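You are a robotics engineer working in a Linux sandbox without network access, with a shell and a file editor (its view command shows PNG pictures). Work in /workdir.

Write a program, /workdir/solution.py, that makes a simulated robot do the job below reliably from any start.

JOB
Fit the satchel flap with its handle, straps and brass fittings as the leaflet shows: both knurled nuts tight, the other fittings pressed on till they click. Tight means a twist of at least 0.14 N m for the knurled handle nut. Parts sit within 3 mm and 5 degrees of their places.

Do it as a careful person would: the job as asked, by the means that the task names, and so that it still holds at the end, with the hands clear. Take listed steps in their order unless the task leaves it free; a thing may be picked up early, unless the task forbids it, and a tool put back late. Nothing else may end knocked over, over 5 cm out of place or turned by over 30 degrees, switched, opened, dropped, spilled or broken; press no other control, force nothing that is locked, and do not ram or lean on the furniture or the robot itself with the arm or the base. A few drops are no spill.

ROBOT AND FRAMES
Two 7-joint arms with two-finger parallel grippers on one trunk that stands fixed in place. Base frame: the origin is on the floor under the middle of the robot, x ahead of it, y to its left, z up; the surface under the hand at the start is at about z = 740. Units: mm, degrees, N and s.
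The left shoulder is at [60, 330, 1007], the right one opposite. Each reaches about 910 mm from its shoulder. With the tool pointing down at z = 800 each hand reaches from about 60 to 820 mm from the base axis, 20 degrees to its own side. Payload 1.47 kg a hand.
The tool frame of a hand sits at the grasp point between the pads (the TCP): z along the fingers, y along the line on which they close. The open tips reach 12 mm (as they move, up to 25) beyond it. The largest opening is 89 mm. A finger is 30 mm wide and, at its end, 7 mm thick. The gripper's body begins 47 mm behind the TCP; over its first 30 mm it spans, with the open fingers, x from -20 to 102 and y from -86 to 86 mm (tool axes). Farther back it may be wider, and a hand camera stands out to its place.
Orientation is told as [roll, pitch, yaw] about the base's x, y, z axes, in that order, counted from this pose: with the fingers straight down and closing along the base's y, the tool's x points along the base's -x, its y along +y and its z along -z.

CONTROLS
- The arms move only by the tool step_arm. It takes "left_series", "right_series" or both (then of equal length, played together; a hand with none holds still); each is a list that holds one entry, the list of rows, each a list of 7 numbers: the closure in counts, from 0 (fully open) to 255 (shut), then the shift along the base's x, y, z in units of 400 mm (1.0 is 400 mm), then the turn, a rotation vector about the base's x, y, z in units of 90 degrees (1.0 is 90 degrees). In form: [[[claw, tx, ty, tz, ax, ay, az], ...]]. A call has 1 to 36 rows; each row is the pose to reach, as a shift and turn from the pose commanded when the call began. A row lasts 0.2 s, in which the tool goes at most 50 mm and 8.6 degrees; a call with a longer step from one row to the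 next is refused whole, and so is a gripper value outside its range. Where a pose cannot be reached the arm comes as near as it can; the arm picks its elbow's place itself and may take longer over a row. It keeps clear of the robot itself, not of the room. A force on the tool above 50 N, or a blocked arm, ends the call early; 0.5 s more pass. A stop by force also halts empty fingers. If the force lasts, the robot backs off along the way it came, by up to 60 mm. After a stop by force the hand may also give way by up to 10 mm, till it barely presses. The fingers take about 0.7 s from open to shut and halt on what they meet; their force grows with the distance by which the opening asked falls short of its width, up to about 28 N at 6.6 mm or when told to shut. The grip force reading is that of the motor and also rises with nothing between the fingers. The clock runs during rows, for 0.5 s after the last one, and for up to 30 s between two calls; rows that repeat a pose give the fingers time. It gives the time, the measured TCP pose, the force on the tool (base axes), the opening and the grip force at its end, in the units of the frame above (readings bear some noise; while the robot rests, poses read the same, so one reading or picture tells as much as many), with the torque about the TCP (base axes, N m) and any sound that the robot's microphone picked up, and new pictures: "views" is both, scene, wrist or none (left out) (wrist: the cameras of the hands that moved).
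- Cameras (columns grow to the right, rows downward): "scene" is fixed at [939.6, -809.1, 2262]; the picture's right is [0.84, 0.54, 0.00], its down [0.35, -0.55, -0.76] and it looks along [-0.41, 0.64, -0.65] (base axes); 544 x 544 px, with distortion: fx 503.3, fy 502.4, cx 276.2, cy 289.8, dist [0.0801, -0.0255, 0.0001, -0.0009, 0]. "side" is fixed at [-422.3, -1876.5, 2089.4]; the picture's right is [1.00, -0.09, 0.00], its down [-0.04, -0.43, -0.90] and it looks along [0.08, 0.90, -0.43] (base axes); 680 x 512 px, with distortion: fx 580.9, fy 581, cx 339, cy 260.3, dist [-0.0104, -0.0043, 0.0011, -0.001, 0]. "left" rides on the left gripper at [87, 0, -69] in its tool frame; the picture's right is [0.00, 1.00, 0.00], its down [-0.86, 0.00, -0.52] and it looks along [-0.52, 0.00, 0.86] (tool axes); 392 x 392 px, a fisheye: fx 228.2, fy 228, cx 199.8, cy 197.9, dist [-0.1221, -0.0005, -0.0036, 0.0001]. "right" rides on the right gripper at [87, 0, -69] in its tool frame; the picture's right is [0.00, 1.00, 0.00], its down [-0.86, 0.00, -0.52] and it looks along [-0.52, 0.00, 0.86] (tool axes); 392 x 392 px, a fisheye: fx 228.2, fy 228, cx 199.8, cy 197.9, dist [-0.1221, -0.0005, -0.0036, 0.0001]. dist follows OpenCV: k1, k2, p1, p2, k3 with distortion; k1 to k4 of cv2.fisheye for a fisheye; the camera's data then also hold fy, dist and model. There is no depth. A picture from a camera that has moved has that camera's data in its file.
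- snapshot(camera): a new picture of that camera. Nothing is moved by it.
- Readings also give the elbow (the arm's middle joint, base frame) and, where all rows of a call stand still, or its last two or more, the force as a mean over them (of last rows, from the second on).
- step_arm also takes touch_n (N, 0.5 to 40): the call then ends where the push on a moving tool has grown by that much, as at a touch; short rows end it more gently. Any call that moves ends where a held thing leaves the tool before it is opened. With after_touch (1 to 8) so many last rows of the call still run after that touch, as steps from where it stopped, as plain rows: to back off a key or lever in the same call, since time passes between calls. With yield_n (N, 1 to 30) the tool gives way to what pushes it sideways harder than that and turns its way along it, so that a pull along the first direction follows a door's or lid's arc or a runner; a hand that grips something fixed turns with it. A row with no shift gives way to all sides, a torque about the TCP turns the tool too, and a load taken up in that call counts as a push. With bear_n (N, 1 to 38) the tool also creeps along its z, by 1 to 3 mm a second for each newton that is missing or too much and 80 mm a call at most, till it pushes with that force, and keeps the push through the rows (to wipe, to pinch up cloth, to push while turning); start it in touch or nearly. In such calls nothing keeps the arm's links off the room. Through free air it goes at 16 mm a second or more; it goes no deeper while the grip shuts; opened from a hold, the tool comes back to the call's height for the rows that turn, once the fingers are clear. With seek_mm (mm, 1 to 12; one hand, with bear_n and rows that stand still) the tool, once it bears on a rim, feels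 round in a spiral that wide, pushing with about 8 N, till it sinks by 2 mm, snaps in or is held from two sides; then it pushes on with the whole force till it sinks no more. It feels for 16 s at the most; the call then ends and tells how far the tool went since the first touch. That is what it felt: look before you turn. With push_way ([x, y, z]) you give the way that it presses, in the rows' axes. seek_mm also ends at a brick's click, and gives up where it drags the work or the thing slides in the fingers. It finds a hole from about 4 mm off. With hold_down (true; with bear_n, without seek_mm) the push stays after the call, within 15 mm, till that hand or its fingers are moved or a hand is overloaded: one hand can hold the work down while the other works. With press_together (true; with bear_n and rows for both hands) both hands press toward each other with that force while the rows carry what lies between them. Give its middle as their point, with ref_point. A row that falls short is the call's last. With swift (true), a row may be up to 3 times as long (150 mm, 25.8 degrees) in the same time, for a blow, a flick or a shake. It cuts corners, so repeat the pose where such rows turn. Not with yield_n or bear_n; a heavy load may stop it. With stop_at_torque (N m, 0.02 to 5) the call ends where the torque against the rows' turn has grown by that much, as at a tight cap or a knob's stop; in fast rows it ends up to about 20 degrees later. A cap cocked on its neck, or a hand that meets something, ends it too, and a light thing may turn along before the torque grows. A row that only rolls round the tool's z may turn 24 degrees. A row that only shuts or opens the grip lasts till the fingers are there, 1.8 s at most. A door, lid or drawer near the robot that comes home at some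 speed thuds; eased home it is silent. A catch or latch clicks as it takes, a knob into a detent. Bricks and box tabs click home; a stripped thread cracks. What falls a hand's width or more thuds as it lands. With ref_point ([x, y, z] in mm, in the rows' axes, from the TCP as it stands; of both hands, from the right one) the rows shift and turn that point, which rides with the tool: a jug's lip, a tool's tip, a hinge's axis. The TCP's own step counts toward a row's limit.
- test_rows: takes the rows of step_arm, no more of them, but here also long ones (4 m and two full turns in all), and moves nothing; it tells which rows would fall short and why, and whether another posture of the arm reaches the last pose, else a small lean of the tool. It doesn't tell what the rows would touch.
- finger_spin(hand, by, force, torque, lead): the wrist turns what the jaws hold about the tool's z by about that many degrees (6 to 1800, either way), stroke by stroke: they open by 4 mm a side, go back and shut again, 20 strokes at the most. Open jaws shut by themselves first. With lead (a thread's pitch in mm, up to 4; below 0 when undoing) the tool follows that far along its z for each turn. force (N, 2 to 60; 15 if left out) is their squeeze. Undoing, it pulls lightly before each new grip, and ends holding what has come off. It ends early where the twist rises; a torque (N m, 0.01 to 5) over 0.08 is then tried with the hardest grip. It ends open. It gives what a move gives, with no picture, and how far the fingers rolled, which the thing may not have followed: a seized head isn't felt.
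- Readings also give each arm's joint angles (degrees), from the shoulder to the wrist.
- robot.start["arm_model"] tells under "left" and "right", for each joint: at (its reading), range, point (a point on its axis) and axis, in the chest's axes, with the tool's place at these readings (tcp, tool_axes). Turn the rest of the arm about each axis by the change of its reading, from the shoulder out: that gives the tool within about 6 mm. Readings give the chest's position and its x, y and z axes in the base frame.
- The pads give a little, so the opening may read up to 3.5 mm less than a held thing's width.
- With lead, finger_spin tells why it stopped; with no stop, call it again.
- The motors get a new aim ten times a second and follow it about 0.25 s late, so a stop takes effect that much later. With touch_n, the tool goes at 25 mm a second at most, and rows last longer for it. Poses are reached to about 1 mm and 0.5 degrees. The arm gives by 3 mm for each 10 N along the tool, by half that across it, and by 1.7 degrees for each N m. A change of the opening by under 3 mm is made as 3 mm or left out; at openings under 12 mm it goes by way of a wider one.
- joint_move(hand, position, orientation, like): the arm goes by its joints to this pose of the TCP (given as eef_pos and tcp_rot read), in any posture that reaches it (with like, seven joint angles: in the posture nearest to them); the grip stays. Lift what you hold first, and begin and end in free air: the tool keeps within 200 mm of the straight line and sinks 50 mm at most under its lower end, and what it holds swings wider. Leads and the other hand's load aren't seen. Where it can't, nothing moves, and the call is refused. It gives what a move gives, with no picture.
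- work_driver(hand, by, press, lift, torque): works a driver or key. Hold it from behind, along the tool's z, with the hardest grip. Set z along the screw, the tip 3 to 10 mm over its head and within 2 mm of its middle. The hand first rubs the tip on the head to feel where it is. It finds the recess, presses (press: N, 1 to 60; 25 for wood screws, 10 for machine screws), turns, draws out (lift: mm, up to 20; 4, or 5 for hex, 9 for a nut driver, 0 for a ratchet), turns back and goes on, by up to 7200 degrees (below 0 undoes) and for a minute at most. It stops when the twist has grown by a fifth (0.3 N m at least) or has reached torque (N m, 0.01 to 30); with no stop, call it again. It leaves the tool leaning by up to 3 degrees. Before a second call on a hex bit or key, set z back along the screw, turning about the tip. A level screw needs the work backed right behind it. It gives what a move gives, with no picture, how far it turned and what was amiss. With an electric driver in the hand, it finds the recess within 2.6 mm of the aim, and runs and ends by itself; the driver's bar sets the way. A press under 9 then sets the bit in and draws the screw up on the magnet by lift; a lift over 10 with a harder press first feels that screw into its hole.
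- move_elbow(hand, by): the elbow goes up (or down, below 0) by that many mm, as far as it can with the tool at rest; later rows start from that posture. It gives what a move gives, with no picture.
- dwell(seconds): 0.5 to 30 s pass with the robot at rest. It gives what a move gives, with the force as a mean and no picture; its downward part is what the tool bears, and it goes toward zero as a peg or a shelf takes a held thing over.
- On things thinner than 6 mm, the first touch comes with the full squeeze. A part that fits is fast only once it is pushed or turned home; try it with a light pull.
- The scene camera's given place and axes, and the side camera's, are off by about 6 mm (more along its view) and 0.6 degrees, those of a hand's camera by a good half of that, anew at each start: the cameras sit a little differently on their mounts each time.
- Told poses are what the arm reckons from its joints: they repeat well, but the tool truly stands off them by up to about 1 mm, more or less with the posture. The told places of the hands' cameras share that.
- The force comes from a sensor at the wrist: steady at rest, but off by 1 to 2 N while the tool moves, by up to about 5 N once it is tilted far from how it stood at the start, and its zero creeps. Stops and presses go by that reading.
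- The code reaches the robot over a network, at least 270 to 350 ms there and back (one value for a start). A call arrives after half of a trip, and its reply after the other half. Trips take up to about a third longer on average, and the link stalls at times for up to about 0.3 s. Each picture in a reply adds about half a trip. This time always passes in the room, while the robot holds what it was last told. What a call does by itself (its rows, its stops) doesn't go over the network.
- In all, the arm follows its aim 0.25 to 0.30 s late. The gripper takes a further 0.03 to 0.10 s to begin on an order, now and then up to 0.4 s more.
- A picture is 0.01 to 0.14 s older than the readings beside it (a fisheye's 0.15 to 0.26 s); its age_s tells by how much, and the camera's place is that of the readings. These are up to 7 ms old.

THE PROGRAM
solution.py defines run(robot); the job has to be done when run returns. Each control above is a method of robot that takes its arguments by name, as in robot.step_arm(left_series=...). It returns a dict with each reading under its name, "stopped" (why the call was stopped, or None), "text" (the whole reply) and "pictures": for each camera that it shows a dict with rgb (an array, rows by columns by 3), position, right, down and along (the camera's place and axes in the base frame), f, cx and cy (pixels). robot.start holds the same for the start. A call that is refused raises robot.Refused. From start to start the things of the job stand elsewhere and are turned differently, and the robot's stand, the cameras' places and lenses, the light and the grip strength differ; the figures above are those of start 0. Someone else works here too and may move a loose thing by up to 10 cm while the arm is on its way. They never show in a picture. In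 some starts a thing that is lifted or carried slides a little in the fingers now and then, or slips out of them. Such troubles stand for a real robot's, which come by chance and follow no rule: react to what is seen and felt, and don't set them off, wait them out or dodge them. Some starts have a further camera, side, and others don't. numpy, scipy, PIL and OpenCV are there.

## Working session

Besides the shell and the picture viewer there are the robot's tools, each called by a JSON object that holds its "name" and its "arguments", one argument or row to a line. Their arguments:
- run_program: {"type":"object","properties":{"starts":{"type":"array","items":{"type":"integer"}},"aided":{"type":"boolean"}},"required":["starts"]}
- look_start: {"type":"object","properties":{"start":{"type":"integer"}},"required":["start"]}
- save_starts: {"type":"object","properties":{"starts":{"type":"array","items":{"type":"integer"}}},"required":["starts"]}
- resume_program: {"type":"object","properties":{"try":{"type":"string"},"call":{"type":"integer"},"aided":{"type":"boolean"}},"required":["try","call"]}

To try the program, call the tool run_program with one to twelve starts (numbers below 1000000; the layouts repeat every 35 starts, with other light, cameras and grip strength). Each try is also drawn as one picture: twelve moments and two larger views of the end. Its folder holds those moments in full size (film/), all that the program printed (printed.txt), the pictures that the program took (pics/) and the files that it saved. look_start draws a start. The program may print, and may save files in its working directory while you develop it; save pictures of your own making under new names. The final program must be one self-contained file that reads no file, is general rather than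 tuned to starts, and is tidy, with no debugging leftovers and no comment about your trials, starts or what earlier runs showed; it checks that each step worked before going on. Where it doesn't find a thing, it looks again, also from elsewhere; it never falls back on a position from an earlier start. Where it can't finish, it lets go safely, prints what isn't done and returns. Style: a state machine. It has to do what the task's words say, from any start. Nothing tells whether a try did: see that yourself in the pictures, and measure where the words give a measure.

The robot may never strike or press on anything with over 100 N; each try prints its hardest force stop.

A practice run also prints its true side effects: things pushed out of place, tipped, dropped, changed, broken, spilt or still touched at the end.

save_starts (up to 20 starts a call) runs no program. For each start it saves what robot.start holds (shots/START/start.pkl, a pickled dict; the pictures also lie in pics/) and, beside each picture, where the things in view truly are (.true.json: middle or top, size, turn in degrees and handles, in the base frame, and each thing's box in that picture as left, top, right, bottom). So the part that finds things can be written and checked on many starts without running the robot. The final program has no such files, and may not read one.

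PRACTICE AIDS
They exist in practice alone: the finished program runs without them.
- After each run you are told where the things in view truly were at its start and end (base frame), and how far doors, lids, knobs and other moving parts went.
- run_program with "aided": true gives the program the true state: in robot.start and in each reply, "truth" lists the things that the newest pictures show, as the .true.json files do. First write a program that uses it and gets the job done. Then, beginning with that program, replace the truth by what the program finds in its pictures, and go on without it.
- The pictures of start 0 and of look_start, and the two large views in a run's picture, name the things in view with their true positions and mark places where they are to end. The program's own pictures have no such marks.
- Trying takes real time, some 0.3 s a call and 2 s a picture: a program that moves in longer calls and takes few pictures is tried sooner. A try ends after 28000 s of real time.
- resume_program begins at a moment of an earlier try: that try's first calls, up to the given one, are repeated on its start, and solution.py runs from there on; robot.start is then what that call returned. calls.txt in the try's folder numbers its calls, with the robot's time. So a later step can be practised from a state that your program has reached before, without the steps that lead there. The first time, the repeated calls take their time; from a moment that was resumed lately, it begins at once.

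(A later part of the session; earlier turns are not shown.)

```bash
                for shape, pose in self.standing(without) for outline, high in shape.bulk]
        for high, outline in sorted(tops, key=lambda top: top[0]):
            cells = np.rint((outline[:, 1::-1] - self.low[::-1]) / self.CELL * 8).astype(np.int32)
            cv2.fillConvexPoly(chart, cells, float(high), shift=3)
        return cv2.dilate(chart, disc(margin / self.CELL))

    def headroom(self, chart, stances, in_tool=None, held=None):
        """For each stance, how far points of the tool, or of what it holds, stay above a chart."""
        if held is None:
            points = stances[:, None, :3] + in_tool @ np.swapaxes(tool_axes(stances), 1, 2)
        else:
            points = carry(stances[:, :4], held)
        return (points[..., 2] - TABLE - self.at(chart, points)).min(1)

    def shade(self, view):
        """Leaves the leaflets, and what they hide, out of a picture."""
        across, up = np.linspace(-214, 214, 11), np.linspace(-2, LEAFLET_SIZE[1] + 4, 9)
        for leaflet in self.leaflets:
            face = carry(leaflet, on_leaflet(across[:, None], up))
            for i, j in np.ndindex(len(across) - 1, len(up) - 1):
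                view.hide(face[i:i + 2, j:j + 2].reshape(-1, 3))
        return view

    def find_leaflets(self, views):
        poses = spot(views, LEAFLET, self.flap[:2] + (0, -1000), self.flap[:2] + (340, 250), TABLE, 4,
                     yaws=np.arange(-24, 25, 2.0))
        self.leaflets = [pose for pose in poses if colour_scores(views, LEAFLET, pose[None])[0] > 0.8]
        self.slopes = np.full(self.slopes.shape, -100.0, np.float32)
        for leaflet in self.leaflets:
            depth, across, _ = np.moveaxis(local(leaflet, self.points), -1, 0)
            face = np.minimum((depth + 12) * np.tan(np.radians(LEAFLET_SLOPE)), LEAFLET.height + 10)
            self.slopes = np.maximum(self.slopes, np.where(LEAFLET.covers(leaflet, self.points, 12), face, -100))

    def find_top(self, views):
        """Charts the bench's wooden top and the bare mats on it; tells where neither shows."""
        wood = top_view(views, 'wood', self.points)[..., 0] > 0.5
        grey, light = cv2.split(top_view(views, 'mat', self.points))
        _, labels, stats, _ = cv2.connectedComponentsWithStats(np.uint8(wood))
        largest = np.uint8(labels == 1 + stats[1:, cv2.CC_STAT_AREA].argmax())
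        top = cv2.fillConvexPoly(np.zeros_like(largest), cv2.convexHull(cv2.findNonZero(largest)), 1)
        self.inside = self.CELL * (cv2.distanceTransform(top, cv2.DIST_L2, 3)
                                   - cv2.distanceTransform(1 - top, cv2.DIST_L2, 3))
        self.mat = (grey > 0.5) & (top > 0)
        self.mat &= np.abs(light - np.median(light[self.mat])) < 0.4
        return ~self.mat & ~wood & (top > 0) & np.any([view.sees(self.points) for view in views], 0)

    def levels(self, shape, point):
        """The heights at which a part may lie there."""
        racked = [TABLE + RACK.height] * any(RACK.covers(rack, point, 10) for rack in self.racks)
        return [TABLE + 5 * FLAP.covers(self.flap, point)] + racked

    def search(self, views, shape, low, high, z, most):
        """Things of this shape that show within a patch of the bench, the likeliest first."""
        def on_bench(points):
            return self.at(self.inside, points) > 0.15 * shape.radius - 9
        found = [judge(views, shape, pose) for pose in spot(views, shape, low, high, z, most, on_bench)]
        things = [Thing(shape, pose, score) for score, pose in found if score > shape.sure]
        return sorted(things, key=lambda thing: -thing.score)

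    def clashes(self, thing, others):
        return any(shape.covers(pose, thing.pose, 3) for shape, pose in others)

    def find_parts(self, views, places):
        """Lists the parts for these places afresh, and charts what else lies about."""
        strange, self.loose = self.find_top(views), []
        for shape in LARGEST_FIRST:
            wanted = sum(place.shape is shape for place in places)
            levels = (TABLE + RACK.height, TABLE)[shape not in RACKED:]
            found = [thing for z in levels if wanted
                     for thing in self.search(views, shape, self.low + 60, self.high - 60, z, 3 + 5 * wanted)]
            for thing in sorted(found, key=lambda thing: -thing.score):
                if wanted and not self.clashes(thing, self.standing()[1 + len(self.racks):]):
                    self.loose.append(thing)
                    wanted -= 1
        self.racks = self.racks or [np.r_[thing.pose[:2], TABLE, thing.pose[3]] for thing in self.loose
                                    if thing.pose[2] > TABLE + 10]
        self.clutter = np.zeros_like(self.clutter)
        strange &= (self.heights(16) == 0) & (self.slopes < 0)
        self.clutter = np.float32(cv2.morphologyEx(np.uint8(strange), cv2.MORPH_OPEN, disc(2)))
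E
cat > dev/p7_plan.py <<'E'


# ---------------------------------------------------------------- planning

# How an arm takes a part: side is the tool's facing less the part's yaw, goal the pose to bring it to.
Move = namedtuple('Move', 'cost arm side pitch goal')
NEVER = 1e6


def grasp(shape, poses, side, pitch):
    """The stances in which the fingers hold a part; pitched fingers hold it near their lower corner."""
    poses = np.asarray(poses, float)
    facing = poses[..., 3] + shape.grip[3] + side
    behind = np.interp(pitch, (0, 10, 20, 45, 55), (15, 7, 3.5, 0, -1))
    corner = carry(poses, shape.grip[:3]) - behind * heading(facing)
    return stance_for(corner, (-15, 0, tip_reach(shape.width)), facing, pitch)


def drawn_back(stances, by):
    stances = np.array(stances, float)
    stances[..., :3] -= by * tool_axes(stances)[..., 2]
    return stances


def open_for(shape):
    return round(shape.width + 12)


def turned(pose, angles):
    return pose + np.outer(angles, (0, 0, 0, 1))


class Planner:
    """Finds grasps and ways for one part, among the things now on the bench."""

    def __init__(self, bench, thing=None):
        self.bench, self.thing = bench, thing
        self.tight, self.wide = bench.heights(2, thing), bench.heights(8, thing)

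    def cost(self, arm, stances, opening):
        """How awkward the stances are; NEVER for those that the arm cannot take."""
        slack = np.minimum(arm.slack(stances) - 3, arm.slack(drawn_back(stances, 60)))
        costs = np.full(len(stances), NEVER)
        able = np.flatnonzero((slack > 1) & (arm.winding(stances) < arm.SWING))
        tight, wide, leaflets = (self.bench.headroom(chart, stances[able], tool_points(opening))
                                 for chart in (self.tight, self.wide, self.bench.slopes))
        costs[able] = (NEVER * (leaflets < 0) + 15 * np.clip(-tight, 0, 20) + np.clip(-wide, 0, 15)
                       + np.clip(12 - slack[able], 0, None) + np.clip(25 - leaflets, 0, None)
                       + (arm.winding(stances[able]) / 80) ** 4)
        return costs

    def takings(self, arm, pose, pitch):
        shape = self.thing.shape
        return zip(self.cost(arm, grasp(shape, pose, shape.sides, pitch), open_for(shape)), shape.sides)

    def direct(self, arm, pose, target):
        """The best way to take the part from a pose straight to its place, or None."""
        shape, moves = self.thing.shape, []
        goals = turned(target, np.arange(0, 360, shape.period or 15))
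        for pitch in (0, 5, 10) if shape in LEATHER else (0,):
            for taking, side in sorted(self.takings(arm, pose, pitch))[:2]:
                costs = self.cost(arm, grasp(shape, goals, side, pitch), open_for(shape) - 4)
                moves.append(Move(taking + costs.min() + 2 * pitch, arm, side, pitch, goals[costs.argmin()]))
        best = min(moves, key=lambda move: move.cost)
        return best if best.cost < NEVER else None

    def ferry(self, arms, target):
        """The best way to bring the part to where the first arm can take it to its place, or None."""
        pose = self.thing.pose
        takings = [(cost + 1.5 * pitch + 12 * rank, rank, side, pitch) for rank, arm in enumerate(arms)
                   for pitch in (0, 10, 20, 28, 35, 42, 49, 55) for cost, side in self.takings(arm, pose, pitch)]
        for cost, rank, side, pitch in sorted(takings)[:6]:
            goal = self.free_spot(arms[rank], side, pitch, arms[0], target) if cost < NEVER else None
            if goal is not None:
                return Move(cost, arms[rank], side, pitch, goal)
        return None

    def free_spot(self, arm, side, pitch, fitter, target):
        """A pose on a bare mat in which arm can leave the part, for fitter to take it to its place."""
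        bench, shape = self.bench, self.thing.shape
        taken = np.float32(cv2.dilate(np.uint8(~bench.mat | (self.wide > 0)), disc(2)))
        spots = bench.points[::7, ::7][taken[::7, ::7] == 0]
        footprint = np.vstack([underside(shape), carry(shape.grip, box_points(
            ((-18, 18), (-shape.width / 2 - 16, shape.width / 2 + 16), (0, 0)), 6))]) * (1, 1, 0)
        options = []
        for yaw in np.arange(0, 360, 20.0):
            poses = np.column_stack([spots, np.full(len(spots), yaw)])
            stances = grasp(shape, poses, side, pitch)
            able = (arm.slack(stances) > 15) & (arm.winding(stances) < 150)
            able &= (fitter.slack(grasp(shape, poses, 0, 0)) > 25) & (apart(poses, arm.shoulder) > 200 + 6 * pitch)
            able[able] = bench.at(taken, carry(poses[able], footprint)).max(1) == 0
            costs = apart(poses, self.thing.pose) + 0.6 * arm.winding(stances)
            options += [(costs[k], poses[k], stances[k]) for k in np.flatnonzero(able)]
        for _, pose, stance in sorted(options, key=lambda option: option[0])[:400:4]:
            if self.cost(arm, stance[None], open_for(shape))[0] < 30 and self.direct(fitter, pose, target):
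                return pose
        return None

    def stroke(self, arm, target):
        """The widest run of facings, from high to low, through which the fingers can turn a nut."""
        facings = arm.outward(target) + np.arange(150, -151, -5.0)
        stances = grasp(NUT, target, facings - target[3], 0)
        free = self.bench.headroom(self.bench.slopes, stances, tool_points(open_for(NUT))) > 4
        runs = np.split(np.arange(len(free)), np.flatnonzero(np.diff(free)) + 1)
        run = max((run for run in runs if free[run[0]]), key=len, default=[0])
        run = run[max(0, len(run) // 2 - 17):][:35]
        return facings[run[0]], facings[run[-1]]

    def route(self, arm, goal, hold=None):
        """A way to the goal, or to a stance above it, on which hand and load clear everything."""
        chart = np.maximum(np.maximum(self.bench.heights(5, self.thing if hold is not None else None),
                                      self.bench.slopes), self.bench.FLOOR)
        hand, start, options = tool_points(int(np.ceil(arm.opening))), arm.stance, []

        def lifted(way):
            room = self.bench.headroom(chart, way, hand) - (15 if hold is None else 7)
            if hold is not None:
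                load = carry(hold, underside(self.thing.shape))
                room = np.minimum(room, self.bench.headroom(chart, way, held=load) - 7)
            return way[:, 2] - np.minimum(room, 0)

        for detour in (0, 70, 150, 250):
            back = np.array([-detour, 0, 0, 0, 0])
            way = arm.within_reach(np.vstack([start, arm.spread([start, start + back, goal + back, goal], 10, 2.6)]))
            for _ in range(2):
                way[:, 2] = maximum_filter1d(lifted(way), 7)
                way = arm.within_reach(way)
            climb = np.abs(np.diff(np.r_[start[2], way[:, 2], goal[2]])).sum()
            cramped = apart(way, arm.shoulder).min() < min(250, apart(start, arm.shoulder), apart(goal, arm.shoulder)) - 20
            options.append((len(way) + climb / 2.5 + 100 * cramped, way))
            if climb < abs(goal[2] - start[2]) + 80 and not cramped:
                break
        way = min(options, key=lambda option: option[0])[1]
        end = arm.within_reach(np.r_[goal[:2], lifted(goal[None]), goal[3:]])
        return np.vstack([way[:1], way[:1], way[3::3], way[-1:], end])
E
cat > dev/p8_job.py <<'E'


# ---------------------------------------------------------------- the job

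class State(enum.Enum):
    PREPARE = enum.auto()
    SURVEY = enum.auto()
    CALIBRATE = enum.auto()
    LIST_PARTS = enum.auto()
    CHOOSE = enum.auto()
    FIND = enum.auto()
    PICK = enum.auto()
    SET_DOWN = enum.auto()
    ALIGN = enum.auto()
    LAY = enum.auto()
    SCREW = enum.auto()
    SNAP = enum.auto()
    VERIFY = enum.auto()
    RECOVER = enum.auto()
    FINISH = enum.auto()
    END = enum.auto()


class Job:
    """The state machine: each state is a method that returns the next state."""
    HUB = np.array([540.0, 200.0, 1030.0, -15.0, 0.0])
    PARKED = np.array([330.0, -640.0, 1060.0, -49.0, 0.0])
    ASIDE = np.array([520.0, 400.0, 1030.0, 9.0, 0.0])

    def __init__(self, robot):
        self.robot = robot
        self.left, self.right = Arm(robot, 'left'), Arm(robot, 'right')
        self.arm, self.bench, self.views = self.left, None, []
        self.todo, self.thing, self.move, self.hold = list(PLACES), None, None, None
        self.calibrated, self.setbacks, self.surveys = False, 0, 0

    def run(self):
        state = State.PREPARE
        while state is not State.END:
            try:
                state = getattr(self, state.name.lower())()
            except (Trouble, self.robot.Refused) as trouble:
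                print(f'{state.name.lower()}: {trouble}')
                self.setbacks += 1
                state = State.END if state is State.FINISH else State.RECOVER

    # ---- steps that several states share

    @property
    def place(self):
        return self.todo[0]

    @property
    def target(self):
        return self.bench.pose_of(self.place)

    def travel(self, goal, **options):
        self.arm.go(Planner(self.bench, self.thing).route(self.arm, goal, self.hold), **options)

    def look(self, stance):
        self.travel(stance, rest=2, views='wrist')
        return self.bench.shade(self.arm.view())

    def overhead(self, point):
        """The stance, clear of the tallest things, from which the camera looks straight down on a point."""
        stance = stance_for(np.r_[point[:2], 0], CAMERA_IN_TOOL, self.left.outward(np.r_[point[:2], 0]), 30)
        return self.left.within_reach(np.r_[stance[:2], 1045, stance[3:]], 5)

    def use(self, arm):
        """Puts the other arm out of the way, and mends the posture of this one."""
        if arm is not self.arm:
            self.travel(self.ASIDE if self.arm is self.left else self.PARKED)
            self.arm = arm
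        if arm is self.left and arm.leaning:
            self.travel(self.HUB)
            arm.straighten(self.HUB)

    def refit_flap(self, view):
        """Takes the flap's pose from a close picture; tells whether it showed where it was expected."""
        flap, _, agreeing = fit_stitches([view], np.r_[self.bench.flap[:2], TABLE, self.bench.flap[3]], (4, 4, 0.4, 1))
        if agreeing > 40:
            self.bench.flap = flap
        return agreeing > 40

    def stance_holding(self, pose):
        """The stance that brings the held part to a pose."""
        facing = pose[3] - self.hold[3]
        return np.r_[pose[:3] - carry((0, 0, 0, facing), self.hold[:3]), facing, self.move.pitch]

    def held_pose(self):
        return compose(self.arm.stance[:4], self.hold)

    def release(self, gap=8):
        self.thing.pose, self.hold = self.held_pose(), None
        self.arm.grip(self.thing.shape.width + gap)

    # ---- getting to know the bench

    def prepare(self):
        self.right.straighten(self.PARKED)
        self.left.straighten(self.HUB)
        return State.SURVEY

    def survey(self):
        self.use(self.left)
        if self.bench:
            self.travel(self.overhead(self.bench.flap))
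        self.left.ask_opening(89)
        for point in ((560, 270), (680, 300), (480, 100), (640, 500)):
            self.left.go(self.overhead(point), rest=2, views='wrist')
            self.views = [self.left.view()]
            found = [judge(self.views, FLAP, pose) for pose in spot(self.views, FLAP, (200, -200), (1000, 700), TABLE, 3)]
            score, flap = max(found, key=lambda match: match[0], default=(0, None))
            if score > FLAP.sure:
                break
        else:
            raise Trouble('the flap is not to be seen')
        self.bench = self.bench or Bench(flap)
        self.bench.flap = flap
        shift = 45 * heading(130 * self.surveys)[:2] * (self.surveys > 0)
        for offset in ((-130, 170), (-170, -220), (-170, -460), (50, -460), (50, -230), (50, 30), (30, 300)):
            self.left.go(self.overhead(flap[:2] + offset + shift), rest=2, views='wrist')
            self.views.append(self.left.view())
        self.surveys += 1
        self.bench.find_leaflets(self.views)
        if not self.bench.leaflets:
            raise Trouble('the leaflet is not to be seen')
        return State.CALIBRATE

    def calibrate(self):
        """Finds how the left camera sits on its mount, from the flap's stitches seen from four sides."""
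        way = self.left.outward(self.bench.flap)
        middle = self.bench.flap[:2] - 25 * heading(way)[:2]
        views = [self.look(np.r_[middle, z, way + swing, pitch])
                 for swing, z, pitch in ((0, 900, 25), (-110, 835, 0), (0, 835, 0), (110, 835, 0))]
        flap, mount, agreeing = fit_stitches(views, self.bench.flap, (8, 8, 0.5, 2), self.left.mount, (10, 6, 3, 2))
        if agreeing < 200:
            raise Trouble("the flap's stitches do not show")
        self.bench.flap, self.left.mount = flap, mount
        return State.LIST_PARTS

    def list_parts(self):
        for view in self.views:
            view.remount(self.left.mount)
        self.bench.find_leaflets(self.views)
        self.bench.find_parts([self.bench.shade(view) for view in self.views], self.todo)
        return State.CHOOSE

    # ---- fetching a part

    def choose(self):
        if not self.todo:
            return State.FINISH
        things = [thing for thing in self.bench.loose if thing.shape is self.place.shape]
        if not things:
            self.setbacks += 2
            return State.SURVEY if self.setbacks < 12 else State.FINISH
        self.thing = min(things, key=lambda thing: apart(thing.pose, self.left.shoulder))
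        return State.FIND

    def plan(self):
        planner = Planner(self.bench, self.thing)
        self.move = planner.direct(self.left, self.thing.pose, self.target)
        self.ferrying = self.move is None
        self.move = self.move or planner.ferry((self.left, self.right), self.target)
        if self.move is None:
            raise Trouble(f'the {self.thing.shape.name} is out of reach')
        return grasp(self.thing.shape, self.thing.pose, self.move.side, self.move.pitch)

    def recognise(self, view):
        """The part's pose in a picture, where it was or within a hand's width of it; None if it is not there."""
        bench, thing, shape = self.bench, self.thing, self.thing.shape
        others = bench.standing(thing)[1 + len(bench.racks):]
        found = [Thing(shape, *judge([view], shape, np.r_[thing.pose[:2], z, thing.pose[3]])[::-1])
                 for z in bench.levels(shape, thing.pose)]
        best = max(found, key=lambda match: match.score)
        if best.score < shape.sure + 0.08:
            found += [match for z in bench.levels(shape, thing.pose)
                      for match in bench.search([view], shape, thing.pose - 130, thing.pose + 130, z, 10)]
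        found = [match for match in found if match.score > shape.sure and not bench.clashes(match, others)]
        return max(found, key=lambda match: match.score).pose if found else None

    def find(self):
        thing = self.thing
        for _ in range(4):
            stance = self.plan()
            self.use(self.move.arm)
            self.arm.ask_opening(open_for(thing.shape))
            pose = self.recognise(self.look(drawn_back(stance, 60)))
            if pose is None:
                pose = self.recognise(self.look(self.arm.within_reach(drawn_back(stance, 190))))
                if pose is None:
                    self.bench.loose.remove(thing)
                    print(f'a {thing.shape.name} is not where it was')
                    return State.CHOOSE
                thing.pose = pose
                continue
            if thing.shape.period:
                pose[3] = thing.pose[3] + wrap(pose[3] - thing.pose[3], thing.shape.period)
            else:
                pose[3] = thing.pose[3]
            near = apart(pose, thing.pose) < 9 and abs(pose[3] - thing.pose[3]) < 9
            thing.pose = pose
            if near:
                return State.PICK
        raise Trouble(f'the {thing.shape.name} does not stay where it is seen')

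    def pick(self):
        arm, shape, pose = self.arm, self.thing.shape, self.thing.pose
        stance = grasp(shape, pose, self.move.side, self.move.pitch)
        if arm.follow([raised(stance, 24), stance], step=5, touch_n=4):
            if arm.stance[2] > stance[2] + 2.5:
                raise Trouble(f'the fingers met something above the {shape.name}')
            arm.go(raised(arm.stance, 1.2))
        arm.grip(0)
        if abs(arm.opening - shape.width) > 2:
            arm.grip(open_for(shape))
            raise Trouble(f'the fingers did not close on the {shape.name}')
        self.hold = relative(arm.stance, pose) * (1, 0, 1, 0) - (0, 0, 0, self.move.side)
        return State.SET_DOWN if self.ferrying else State.ALIGN

    def set_down(self):
        stance = self.stance_holding(self.move.goal)
        self.travel(stance)
        self.arm.follow(raised(stance, -3), step=3, touch_n=2.5)
        if self.arm.stance[2] > stance[2] + 4:
            raise Trouble('something lies where the part was to be left')
        self.release(12)
        self.thing.pose[2] = TABLE
        self.arm.go(drawn_back(raised(self.arm.stance, 15), 15), step=10)
        return State.FIND

    # ---- fitting a part

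    def goal(self):
        """The part's place, turned as the plan has it."""
        target, period = self.target, self.thing.shape.period
        return np.r_[target[:3], target[3] + np.round((self.move.goal[3] - target[3]) / period) * period
                     if period else self.move.goal[3]]

    def align(self):
        arm, shape = self.arm, self.thing.shape
        if shape is NUT:
            self.stroke = Planner(self.bench, self.thing).stroke(arm, self.target)
            self.move.goal[3] = self.stroke[0] + self.hold[3]
        view = self.look(self.stance_holding(self.goal()))
        if not self.refit_flap(view):
            raise Trouble('the flap is not where it was')
        seen, score = fit_edges([view], shape, self.held_pose(), (4, 1, 0, 1))
        note('held', shape.name, (relative(arm.stance, seen) - self.hold).round(2), round(score, 2))
        return State.LAY if shape in LEATHER else State.SCREW if shape is NUT else State.SNAP

    def lower(self, touch):
        """Brings the held part down on its place till it touches; tells how far above it that was."""
        stance = self.stance_holding(self.goal())
        above = raised(stance, self.place.posts - self.place.pose[2] + 4)
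        self.arm.go(np.r_[stance[:2], self.arm.stance[2], stance[3:]])
        self.arm.follow([above, raised(stance, -1.5)], step=2.5, touch_n=touch)
        note('lower', (self.arm.stance - self.arm.unwound(stance)).round(1), self.arm.read('ft_force'))
        return self.arm.stance[2] - stance[2]

    def lay(self):
        gap = self.lower(5)
        if gap > self.place.posts - self.place.pose[2] - 4:
            raise Trouble(f'the {self.thing.shape.name} rests on its posts')
        self.release()
        return State.VERIFY

    def screw(self):
        arm, (high, low) = self.arm, self.stroke
        gap, turned_by = self.lower(3), 0.0
        top = self.stance_holding(self.goal())
        for _ in range(60):
            before = arm.stance[3]
            stopped = arm.roll(low - before, 20, stop_at_torque=0.08)
            turned_by += before - arm.stance[3]
            note('stroke', round(turned_by), arm.read('ft_force'), arm.read('wrist_torque'), arm.stance.round(1), bool(stopped))
            arm.grip(NUT.width + 8)
            arm.roll(high - arm.stance[3], 23)
            arm.go(raised(top, max(7 - 1.1 * turned_by / 360, 0)))
            arm.grip(0)
            if stopped:
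                break
        stopped = arm.roll(max(low - high, -105), 3, stop_at_torque=0.2)
        note('tight', stopped, arm.read('wrist_torque'), round(high - arm.stance[3]))
        if not stopped:
            raise Trouble('the nut does not get tight')
        self.release()
        return State.VERIFY

    def snap(self):
        arm, shape = self.arm, self.thing.shape
        self.lower(3)
        clicked = arm.heard('snap', 'click') or arm.bear(12) or arm.bear(20)
        note('bear', clicked, (self.held_pose() - self.goal()).round(1), arm.read('ft_force'))
        self.release()
        if not clicked:
            stance = grasp(shape, self.goal(), self.move.side, 0)
            stance[2] = self.target[2] + shape.height + tip_reach(0)
            arm.go(raised(stance, 12), step=10)
            arm.grip(0)
            arm.follow(raised(stance, -2), step=2.5, touch_n=4)
            note('tips', (arm.stance - arm.unwound(stance)).round(1))
            clicked = arm.heard('snap', 'click') or arm.bear(18) or arm.bear(30)
            note('press', clicked, (arm.stance - arm.unwound(stance)).round(1), arm.read('ft_force'))
        if not clicked:
            raise Trouble(f'the {shape.name} did not click')
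        return State.VERIFY

    def verify(self):
        arm, shape = self.arm, self.thing.shape
        arm.go(raised(arm.stance, 25), step=8)
        arm.ask_opening(open_for(shape) + 10)
        view = self.look(drawn_back(grasp(shape, self.goal(), self.move.side, self.move.pitch), 60)
                         if shape is not NUT else raised(arm.stance, 35))
        self.refit_flap(view)
        seen, score = fit_edges([view], shape, self.goal(), (4, 4, 0, 4))
        note('verify', shape.name, relative(self.goal(), seen).round(1), round(score, 2))
        self.bench.loose.remove(self.thing)
        self.bench.fitted.append(self.todo.pop(0))
        self.thing, self.setbacks = None, 0
        return State.CHOOSE

    def recover(self):
        if self.setbacks > 3:
            return State.FINISH
        arm = self.arm
        if self.hold is not None and abs(arm.opening - self.thing.shape.width) > 3:
            self.release()
            self.thing.pose[2] = TABLE
        arm.follow(raised(arm.stance, 20), step=8)
        if self.hold is not None:
            return State.SET_DOWN if self.ferrying else State.ALIGN
        return State.FIND if self.thing else State.SURVEY

    def finish(self):
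        if self.hold is not None:
            self.release()
        if self.bench:
            self.travel(self.HUB)
        for place in self.todo:
            print(f'not done: {place.shape.name}')
        return State.END


def run(robot):
    Job(robot).run()
E
cat > dev/z_dev.py <<'E'


import pickle, time, os
np.set_printoptions(suppress=True, linewidth=200)
LOG = open('log.txt', 'w'); KEEP = []; JOB = [None]; T0 = time.time()
def note(*a): print(*a, file=LOG, flush=True)
_view = Arm.view
def view(self):
    v = _view(self); j = JOB[0]
    k = dict(pic=self.reply['pictures'][self.hand], tcp=self.read('eef_pos'), axes=self.axes, opening=self.opening, mount=self.mount.copy(), balance=self.balance,
             state=j.now, hand=self.hand, truth=self.reply.get('truth'), hold=None if j.hold is None else j.hold.copy(), flap=j.bench and j.bench.flap.copy(),
             thing=j.thing and (j.thing.shape.name, j.thing.pose.copy()), place=len(PLACES) - len(j.todo), leaflets=j.bench and j.bench.leaflets)
    pickle.dump(k, open('views.pkl', 'ab')); KEEP.append(0); v.index = len(KEEP) - 1
    if j.thing and k['truth']:
        c = j.held_pose() if j.hold is not None else j.thing.pose
        T = [t for t in k['truth'] if t['name'] == j.thing.shape.name]
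        if T:
            t = min(T, key=lambda t: apart(t['centre'], c))
            note(f'  view {v.index} true', (np.array(t['centre'][:2]) - c[:2]).round(1), 'z', t['foot_top_z'][0], round(c[2], 1), 'yaw', t['yaw'], round(wrap(c[3]), 1), 'tilt', t['tilt'])
        else: note(f'  view {v.index}')
    else: note(f'  view {v.index}')
    return v
Arm.view = view
class Counted:
    def __init__(s, robot): s.r = robot; s.n = 0; s.t = 0
    def __getattr__(s, name):
        f = getattr(s.r, name)
        if name in ('start', 'Refused'): return f
        def g(*a, **k):
            o = f(*a, **k); s.n += 1; s.t = o.get('time', s.t)
            extra = [l for l in o['text'].splitlines() if l.startswith(('heard', 'stopped', 'hardest')) and 'changed by as much' not in l and 'torque grew' not in l]
            if extra: note('   !', s.n, extra)
            return o
        return g
def wrap_state(name):
    f = getattr(Job, name)
    def g(self):
        self.now = name; note(f'{name.upper()} call {self.robot.n} t {self.robot.t:.0f} real {time.time()-T0:.0f}', self.thing.shape.name if self.thing else '')
        try: r = f(self)
        except Exception as e:
            note('   TROUBLE', repr(e)); raise
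        if name == 'list_parts': note('  parts', ' '.join(f'{t.shape.name.split()[-1]}({t.pose[0]:.0f},{t.pose[1]:.0f},{t.pose[2]:.0f}):{t.score:.2f}' for t in self.bench.loose), self.bench.flap.round(1), self.left.mount.round(2))
        if name == 'find' and self.move: note('  move', round(self.move.cost), self.move.arm.hand, self.move.side, self.move.pitch, 'ferry' if self.ferrying else '', self.move.goal.round(), self.thing.pose.round(1), 'J', self.arm.read('joint angles')[:3].round())
        if name == 'verify': pickle.dump((self.robot.n, self.bench, self.left.mount, self.left.balance, self.right.balance, len(self.todo)), open(f'snap{len(PLACES)-len(self.todo)}.pkl', 'wb')) if 0 else None
        return r
    setattr(Job, name, g)
for s_ in State:
    if s_ is not State.END: wrap_state(s_.name.lower())
def run(robot):
    j = JOB[0] = Job(Counted(robot)); j.run(); note('END', j.robot.n, j.robot.t, round(time.time() - T0), 'todo', len(j.todo))
E
cat > dev/mk.sh <<'E'
#!/bin/bash
cd /workdir; cat dev/p[0-9]_*.py dev/z_dev.py > solution.py; python3 -m py_compile solution.py && rm -rf __pycache__
E
chmod +x dev/mk.sh; dev/mk.sh
cat > /tmp/t.py <<'E'
exec(open('/workdir/dev/prep.py').read().split("if __name__")[0])
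class R:
    def __init__(s,n): s.start=pickle.load(open(f'/workdir/shots/{n}/start.pkl','rb'))
ims=[]
for s in (1,7,9,10,11):
    V,fp=prep(s); V=V[:9]; t=time.time(); B=Bench(fp); B.find_leaflets(V); t1=time.time(); B.find_parts([B.shade(v) for v in V],PLACES)
    print(s,round(t1-t,1),round(time.time()-t1,1),len(B.leaflets),len(B.loose),' '.join(f'{t.shape.name.split()[-1]}({t.pose[2]:.0f}):{t.score:.2f}' for t in B.loose))
    h=np.maximum(B.heights(2),B.slopes); im=cv2.applyColorMap(np.uint8(255*ramp(h,0,60)**.5),cv2.COLORMAP_TURBO)[...,::-1].copy(); im[B.mat&(h==0)]=(90,90,90)
    L,Rr=Arm(R(s),'left'),Arm(R(s),'right')
    for pl in PLACES:
        th=min([t for t in B.loose if t.shape is pl.shape],key=lambda t:apart(t.pose,L.shoulder)); t=time.time()
        P=Planner(B,th); m=P.direct(L,th.pose,B.pose_of(pl)); f=m is None
        if f: m=P.ferry((L,Rr),B.pose_of(pl))
        if f or m.cost>25: print('    ',pl.shape.name,th.pose.round(),'ferry' if f else '',m and (round(m.cost),m.arm.hand,m.side,m.pitch,m.goal.round()),round(time.time()-t,1))
        if pl.shape is NUT: print('     stroke',P.stroke(L,B.pose_of(pl)))
        B.loose.remove(th); B.fitted.append(pl)
    ims.append(im[::-1,::-1])
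sheet(ims)
E
python3 /tmp/t.py
```

```text
1 2.8 24.1 2 18 bar(754):0.36 handle(740):0.42 strap(754):0.47 strap(754):0.46 tab(754):0.44 tab(740):0.34 frame(740):0.58 lock(740):0.56 keeper(740):0.56 keeper(740):0.55 nut(740):0.56 nut(740):0.46 cap(740):0.50 cap(740):0.48 cap(740):0.47 cap(740):0.46 cap(740):0.45 cap(740):0.39
     rolled handle [775.  69. 740.   7.] ferry (53, 'left', np.int64(0), 20, array([613.,  -6., 740., 300.])) 0.1
     knurled handle nut [ 629. -187.  740.    0.] ferry (12, 'right', np.float64(15.0), 0, array([613., -76., 740.,   0.])) 0.1
     stroke (np.float64(74.39794412494177), np.float64(-95.60205587505823))
     knurled handle nut [879. -52. 740.   0.] ferry (91, 'right', np.float64(15.0), 49, array([641., -34., 740.,  20.])) 0.1
     stroke (np.float64(89.23465318042885), np.float64(-80.76534681957115))
     rivet cap [424. 128. 740.   0.]  (57, 'left', np.float64(330.0), 0, array([717., 175., 753., 299.])) 0.0
     rivet cap [505. 161. 740.   0.]  (57, 'left', np.float64(270.0), 0, array([721., 411., 753., 539.])) 0.0
     rivet cap [ 549. -212.  740.    0.] ferry (12, 'right', np.float64(315.0), 0, array([ 459., -230.,  740.,   60.])) 0.1
     rivet cap [758. -52. 740.   0.] ferry (44, 'left', np.float64(300.0), 28, array([641., -48., 740.,  20.])) 0.1
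     strap keeper [ 677. -115.  740.   33.] ferry (12, 'right', np.int64(0), 0, array([627., -62., 740.,  20.])) 0.1
7 3.3 25.1 2 18 bar(754):0.26 handle(740):0.40 strap(754):0.43 strap(754):0.42 tab(754):0.38 tab(754):0.36 frame(740):0.56 lock(740):0.55 keeper(740):0.53 keeper(740):0.37 nut(740):0.54 nut(740):0.50 cap(740):0.46 cap(740):0.43 cap(740):0.43 cap(740):0.42 cap(740):0.42 cap(740):0.41
     ring tab [829. 107. 754.   3.] ferry (45, 'left', np.int64(0), 28, array([749., 200., 740., 300.])) 0.1
     ring tab [831.  47. 754.   2.] ferry (49, 'left', np.int64(0), 28, array([749., 200., 740., 300.])) 0.1
     stroke (np.float64(88.93467691766246), np.float64(-81.06532308233754))
     knurled handle nut [ 681. -128.  740.    0.] ferry (12, 'right', np.float64(15.0), 0, array([609., -94., 740.,   0.])) 0.1
     stroke (np.float64(68.02270815270461), np.float64(-101.97729184729539))
     rivet cap [396. 221. 740.   0.]  (57, 'left', np.float64(345.0), 0, array([518., 394., 753., 106.])) 0.0
     rivet cap [434.  85. 740.   0.]  (56, 'left', np.float64(330.0), 0, array([520., 158., 753., 301.])) 0.0
     rivet cap [ 619. -240.  740.    0.] ferry (12, 'right', np.float64(15.0), 0, array([ 581., -122.,  740.,    0.])) 0.1
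     strap keeper [857. -37. 740.  44.] ferry (86, 'right', np.int64(0), 49, array([707., 102., 740.,  40.])) 0.0
     name card frame [676. -53. 740.  87.] ferry (12, 'right', np.int64(0), 0, array([609., -52., 740.,  20.])) 0.1
9 3.1 24.4 2 18 bar(754):0.31 handle(740):0.35 strap(754):0.42 strap(740):0.34 tab(754):0.39 tab(754):0.36 frame(740):0.53 lock(740):0.53 keeper(740):0.52 keeper(740):0.50 nut(740):0.56 nut(740):0.51 cap(740):0.43 cap(740):0.42 cap(740):0.42 cap(740):0.42 cap(740):0.41 cap(740):0.40
     stroke (np.float64(62.52979762298561), np.float64(-107.47020237701439))
     stroke (np.float64(83.78161767385255), np.float64(-86.21838232614745))
     pointed strap [484. 571. 740.   0.]  (209, 'left', np.int64(0), 0, array([347., 306., 745., 366.])) 0.0
     rivet cap [216.  40. 740.   0.]  (250, 'left', np.float64(300.0), 0, array([498., 118., 753., 336.])) 0.0
     rivet cap [ 231. -136.  740.    0.]  (57, 'left', np.float64(330.0), 0, array([472., 353., 753., 306.])) 0.0
10 3.0 24.0 2 18 bar(754):0.34 handle(740):0.42 strap(754):0.45 strap(754):0.34 tab(754):0.46 tab(754):0.43 frame(740):0.57 lock(740):0.41 keeper(740):0.57 keeper(740):0.53 nut(740):0.60 nut(740):0.59 cap(740):0.48 cap(740):0.48 cap(740):0.47 cap(740):0.47 cap(740):0.46 cap(740):0.44
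     ring tab [ 668. -103.  754.   16.] ferry (12, 'right', np.int64(0), 0, array([ 502., -106.,  740.,   40.])) 0.1
     stroke (np.float64(66.84348127587405), np.float64(-103.15651872412595))
     stroke (np.float64(82.91187542910244), np.float64(-87.08812457089756))
     rivet cap [373. 180. 740.   0.]  (56, 'left', np.float64(330.0), 0, array([650., 104., 753., 300.])) 0.0
     rivet cap [374.  97. 740.   0.]  (57, 'left', np.float64(330.0), 0, array([650., 340., 753., 480.])) 0.0
     oval turn lock [ 793. -206.  740.  140.] ferry (65, 'right', np.int64(180), 35, array([572., -92., 740., 200.])) 0.1
11 3.1 25.4 2 18 bar(754):0.33 handle(740):0.39 strap(754):0.42 strap(754):0.42 tab(754):0.40 tab(754):0.38 frame(740):0.54 lock(740):0.52 keeper(740):0.50 keeper(740):0.45 nut(740):0.53 nut(740):0.48 cap(740):0.42 cap(740):0.41 cap(740):0.40 cap(740):0.40 cap(740):0.39 cap(740):0.39
     handle bar [719. 584. 754.  15.] ferry None 1.2
     ring tab [660.  68. 754. 326.] ferry None 3.0
     ring tab [695. 117. 754. 326.] ferry None 3.0
     rolled handle [550. 423. 740.  94.] ferry None 2.4
     knurled handle nut [432. 387. 740.   0.] ferry None 3.2
     stroke (np.float64(79.46796137220687), np.float64(-90.53203862779313))
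     knurled handle nut [726. -94. 740.   0.] ferry None 3.2
     stroke (np.float64(93.02605740447741), np.float64(-76.97394259552259))
     rivet cap [473. 270. 740.   0.] ferry None 3.3
     rivet cap [479. 314. 740.   0.] ferry None 3.4
     rivet cap [653. -99. 740.   0.] ferry (12, 'right', np.float64(15.0), 0, array([593., -23., 740.,   0.])) 0.1
     rivet cap [811. -75. 740.   0.] ferry (54, 'right', np.float64(15.0), 28, array([607.,   5., 740.,   0.])) 0.1
     strap keeper [830. 158. 740. 120.] ferry (54, 'left', np.int64(180), 35, array([607., 159., 740., 160.])) 0.1
```

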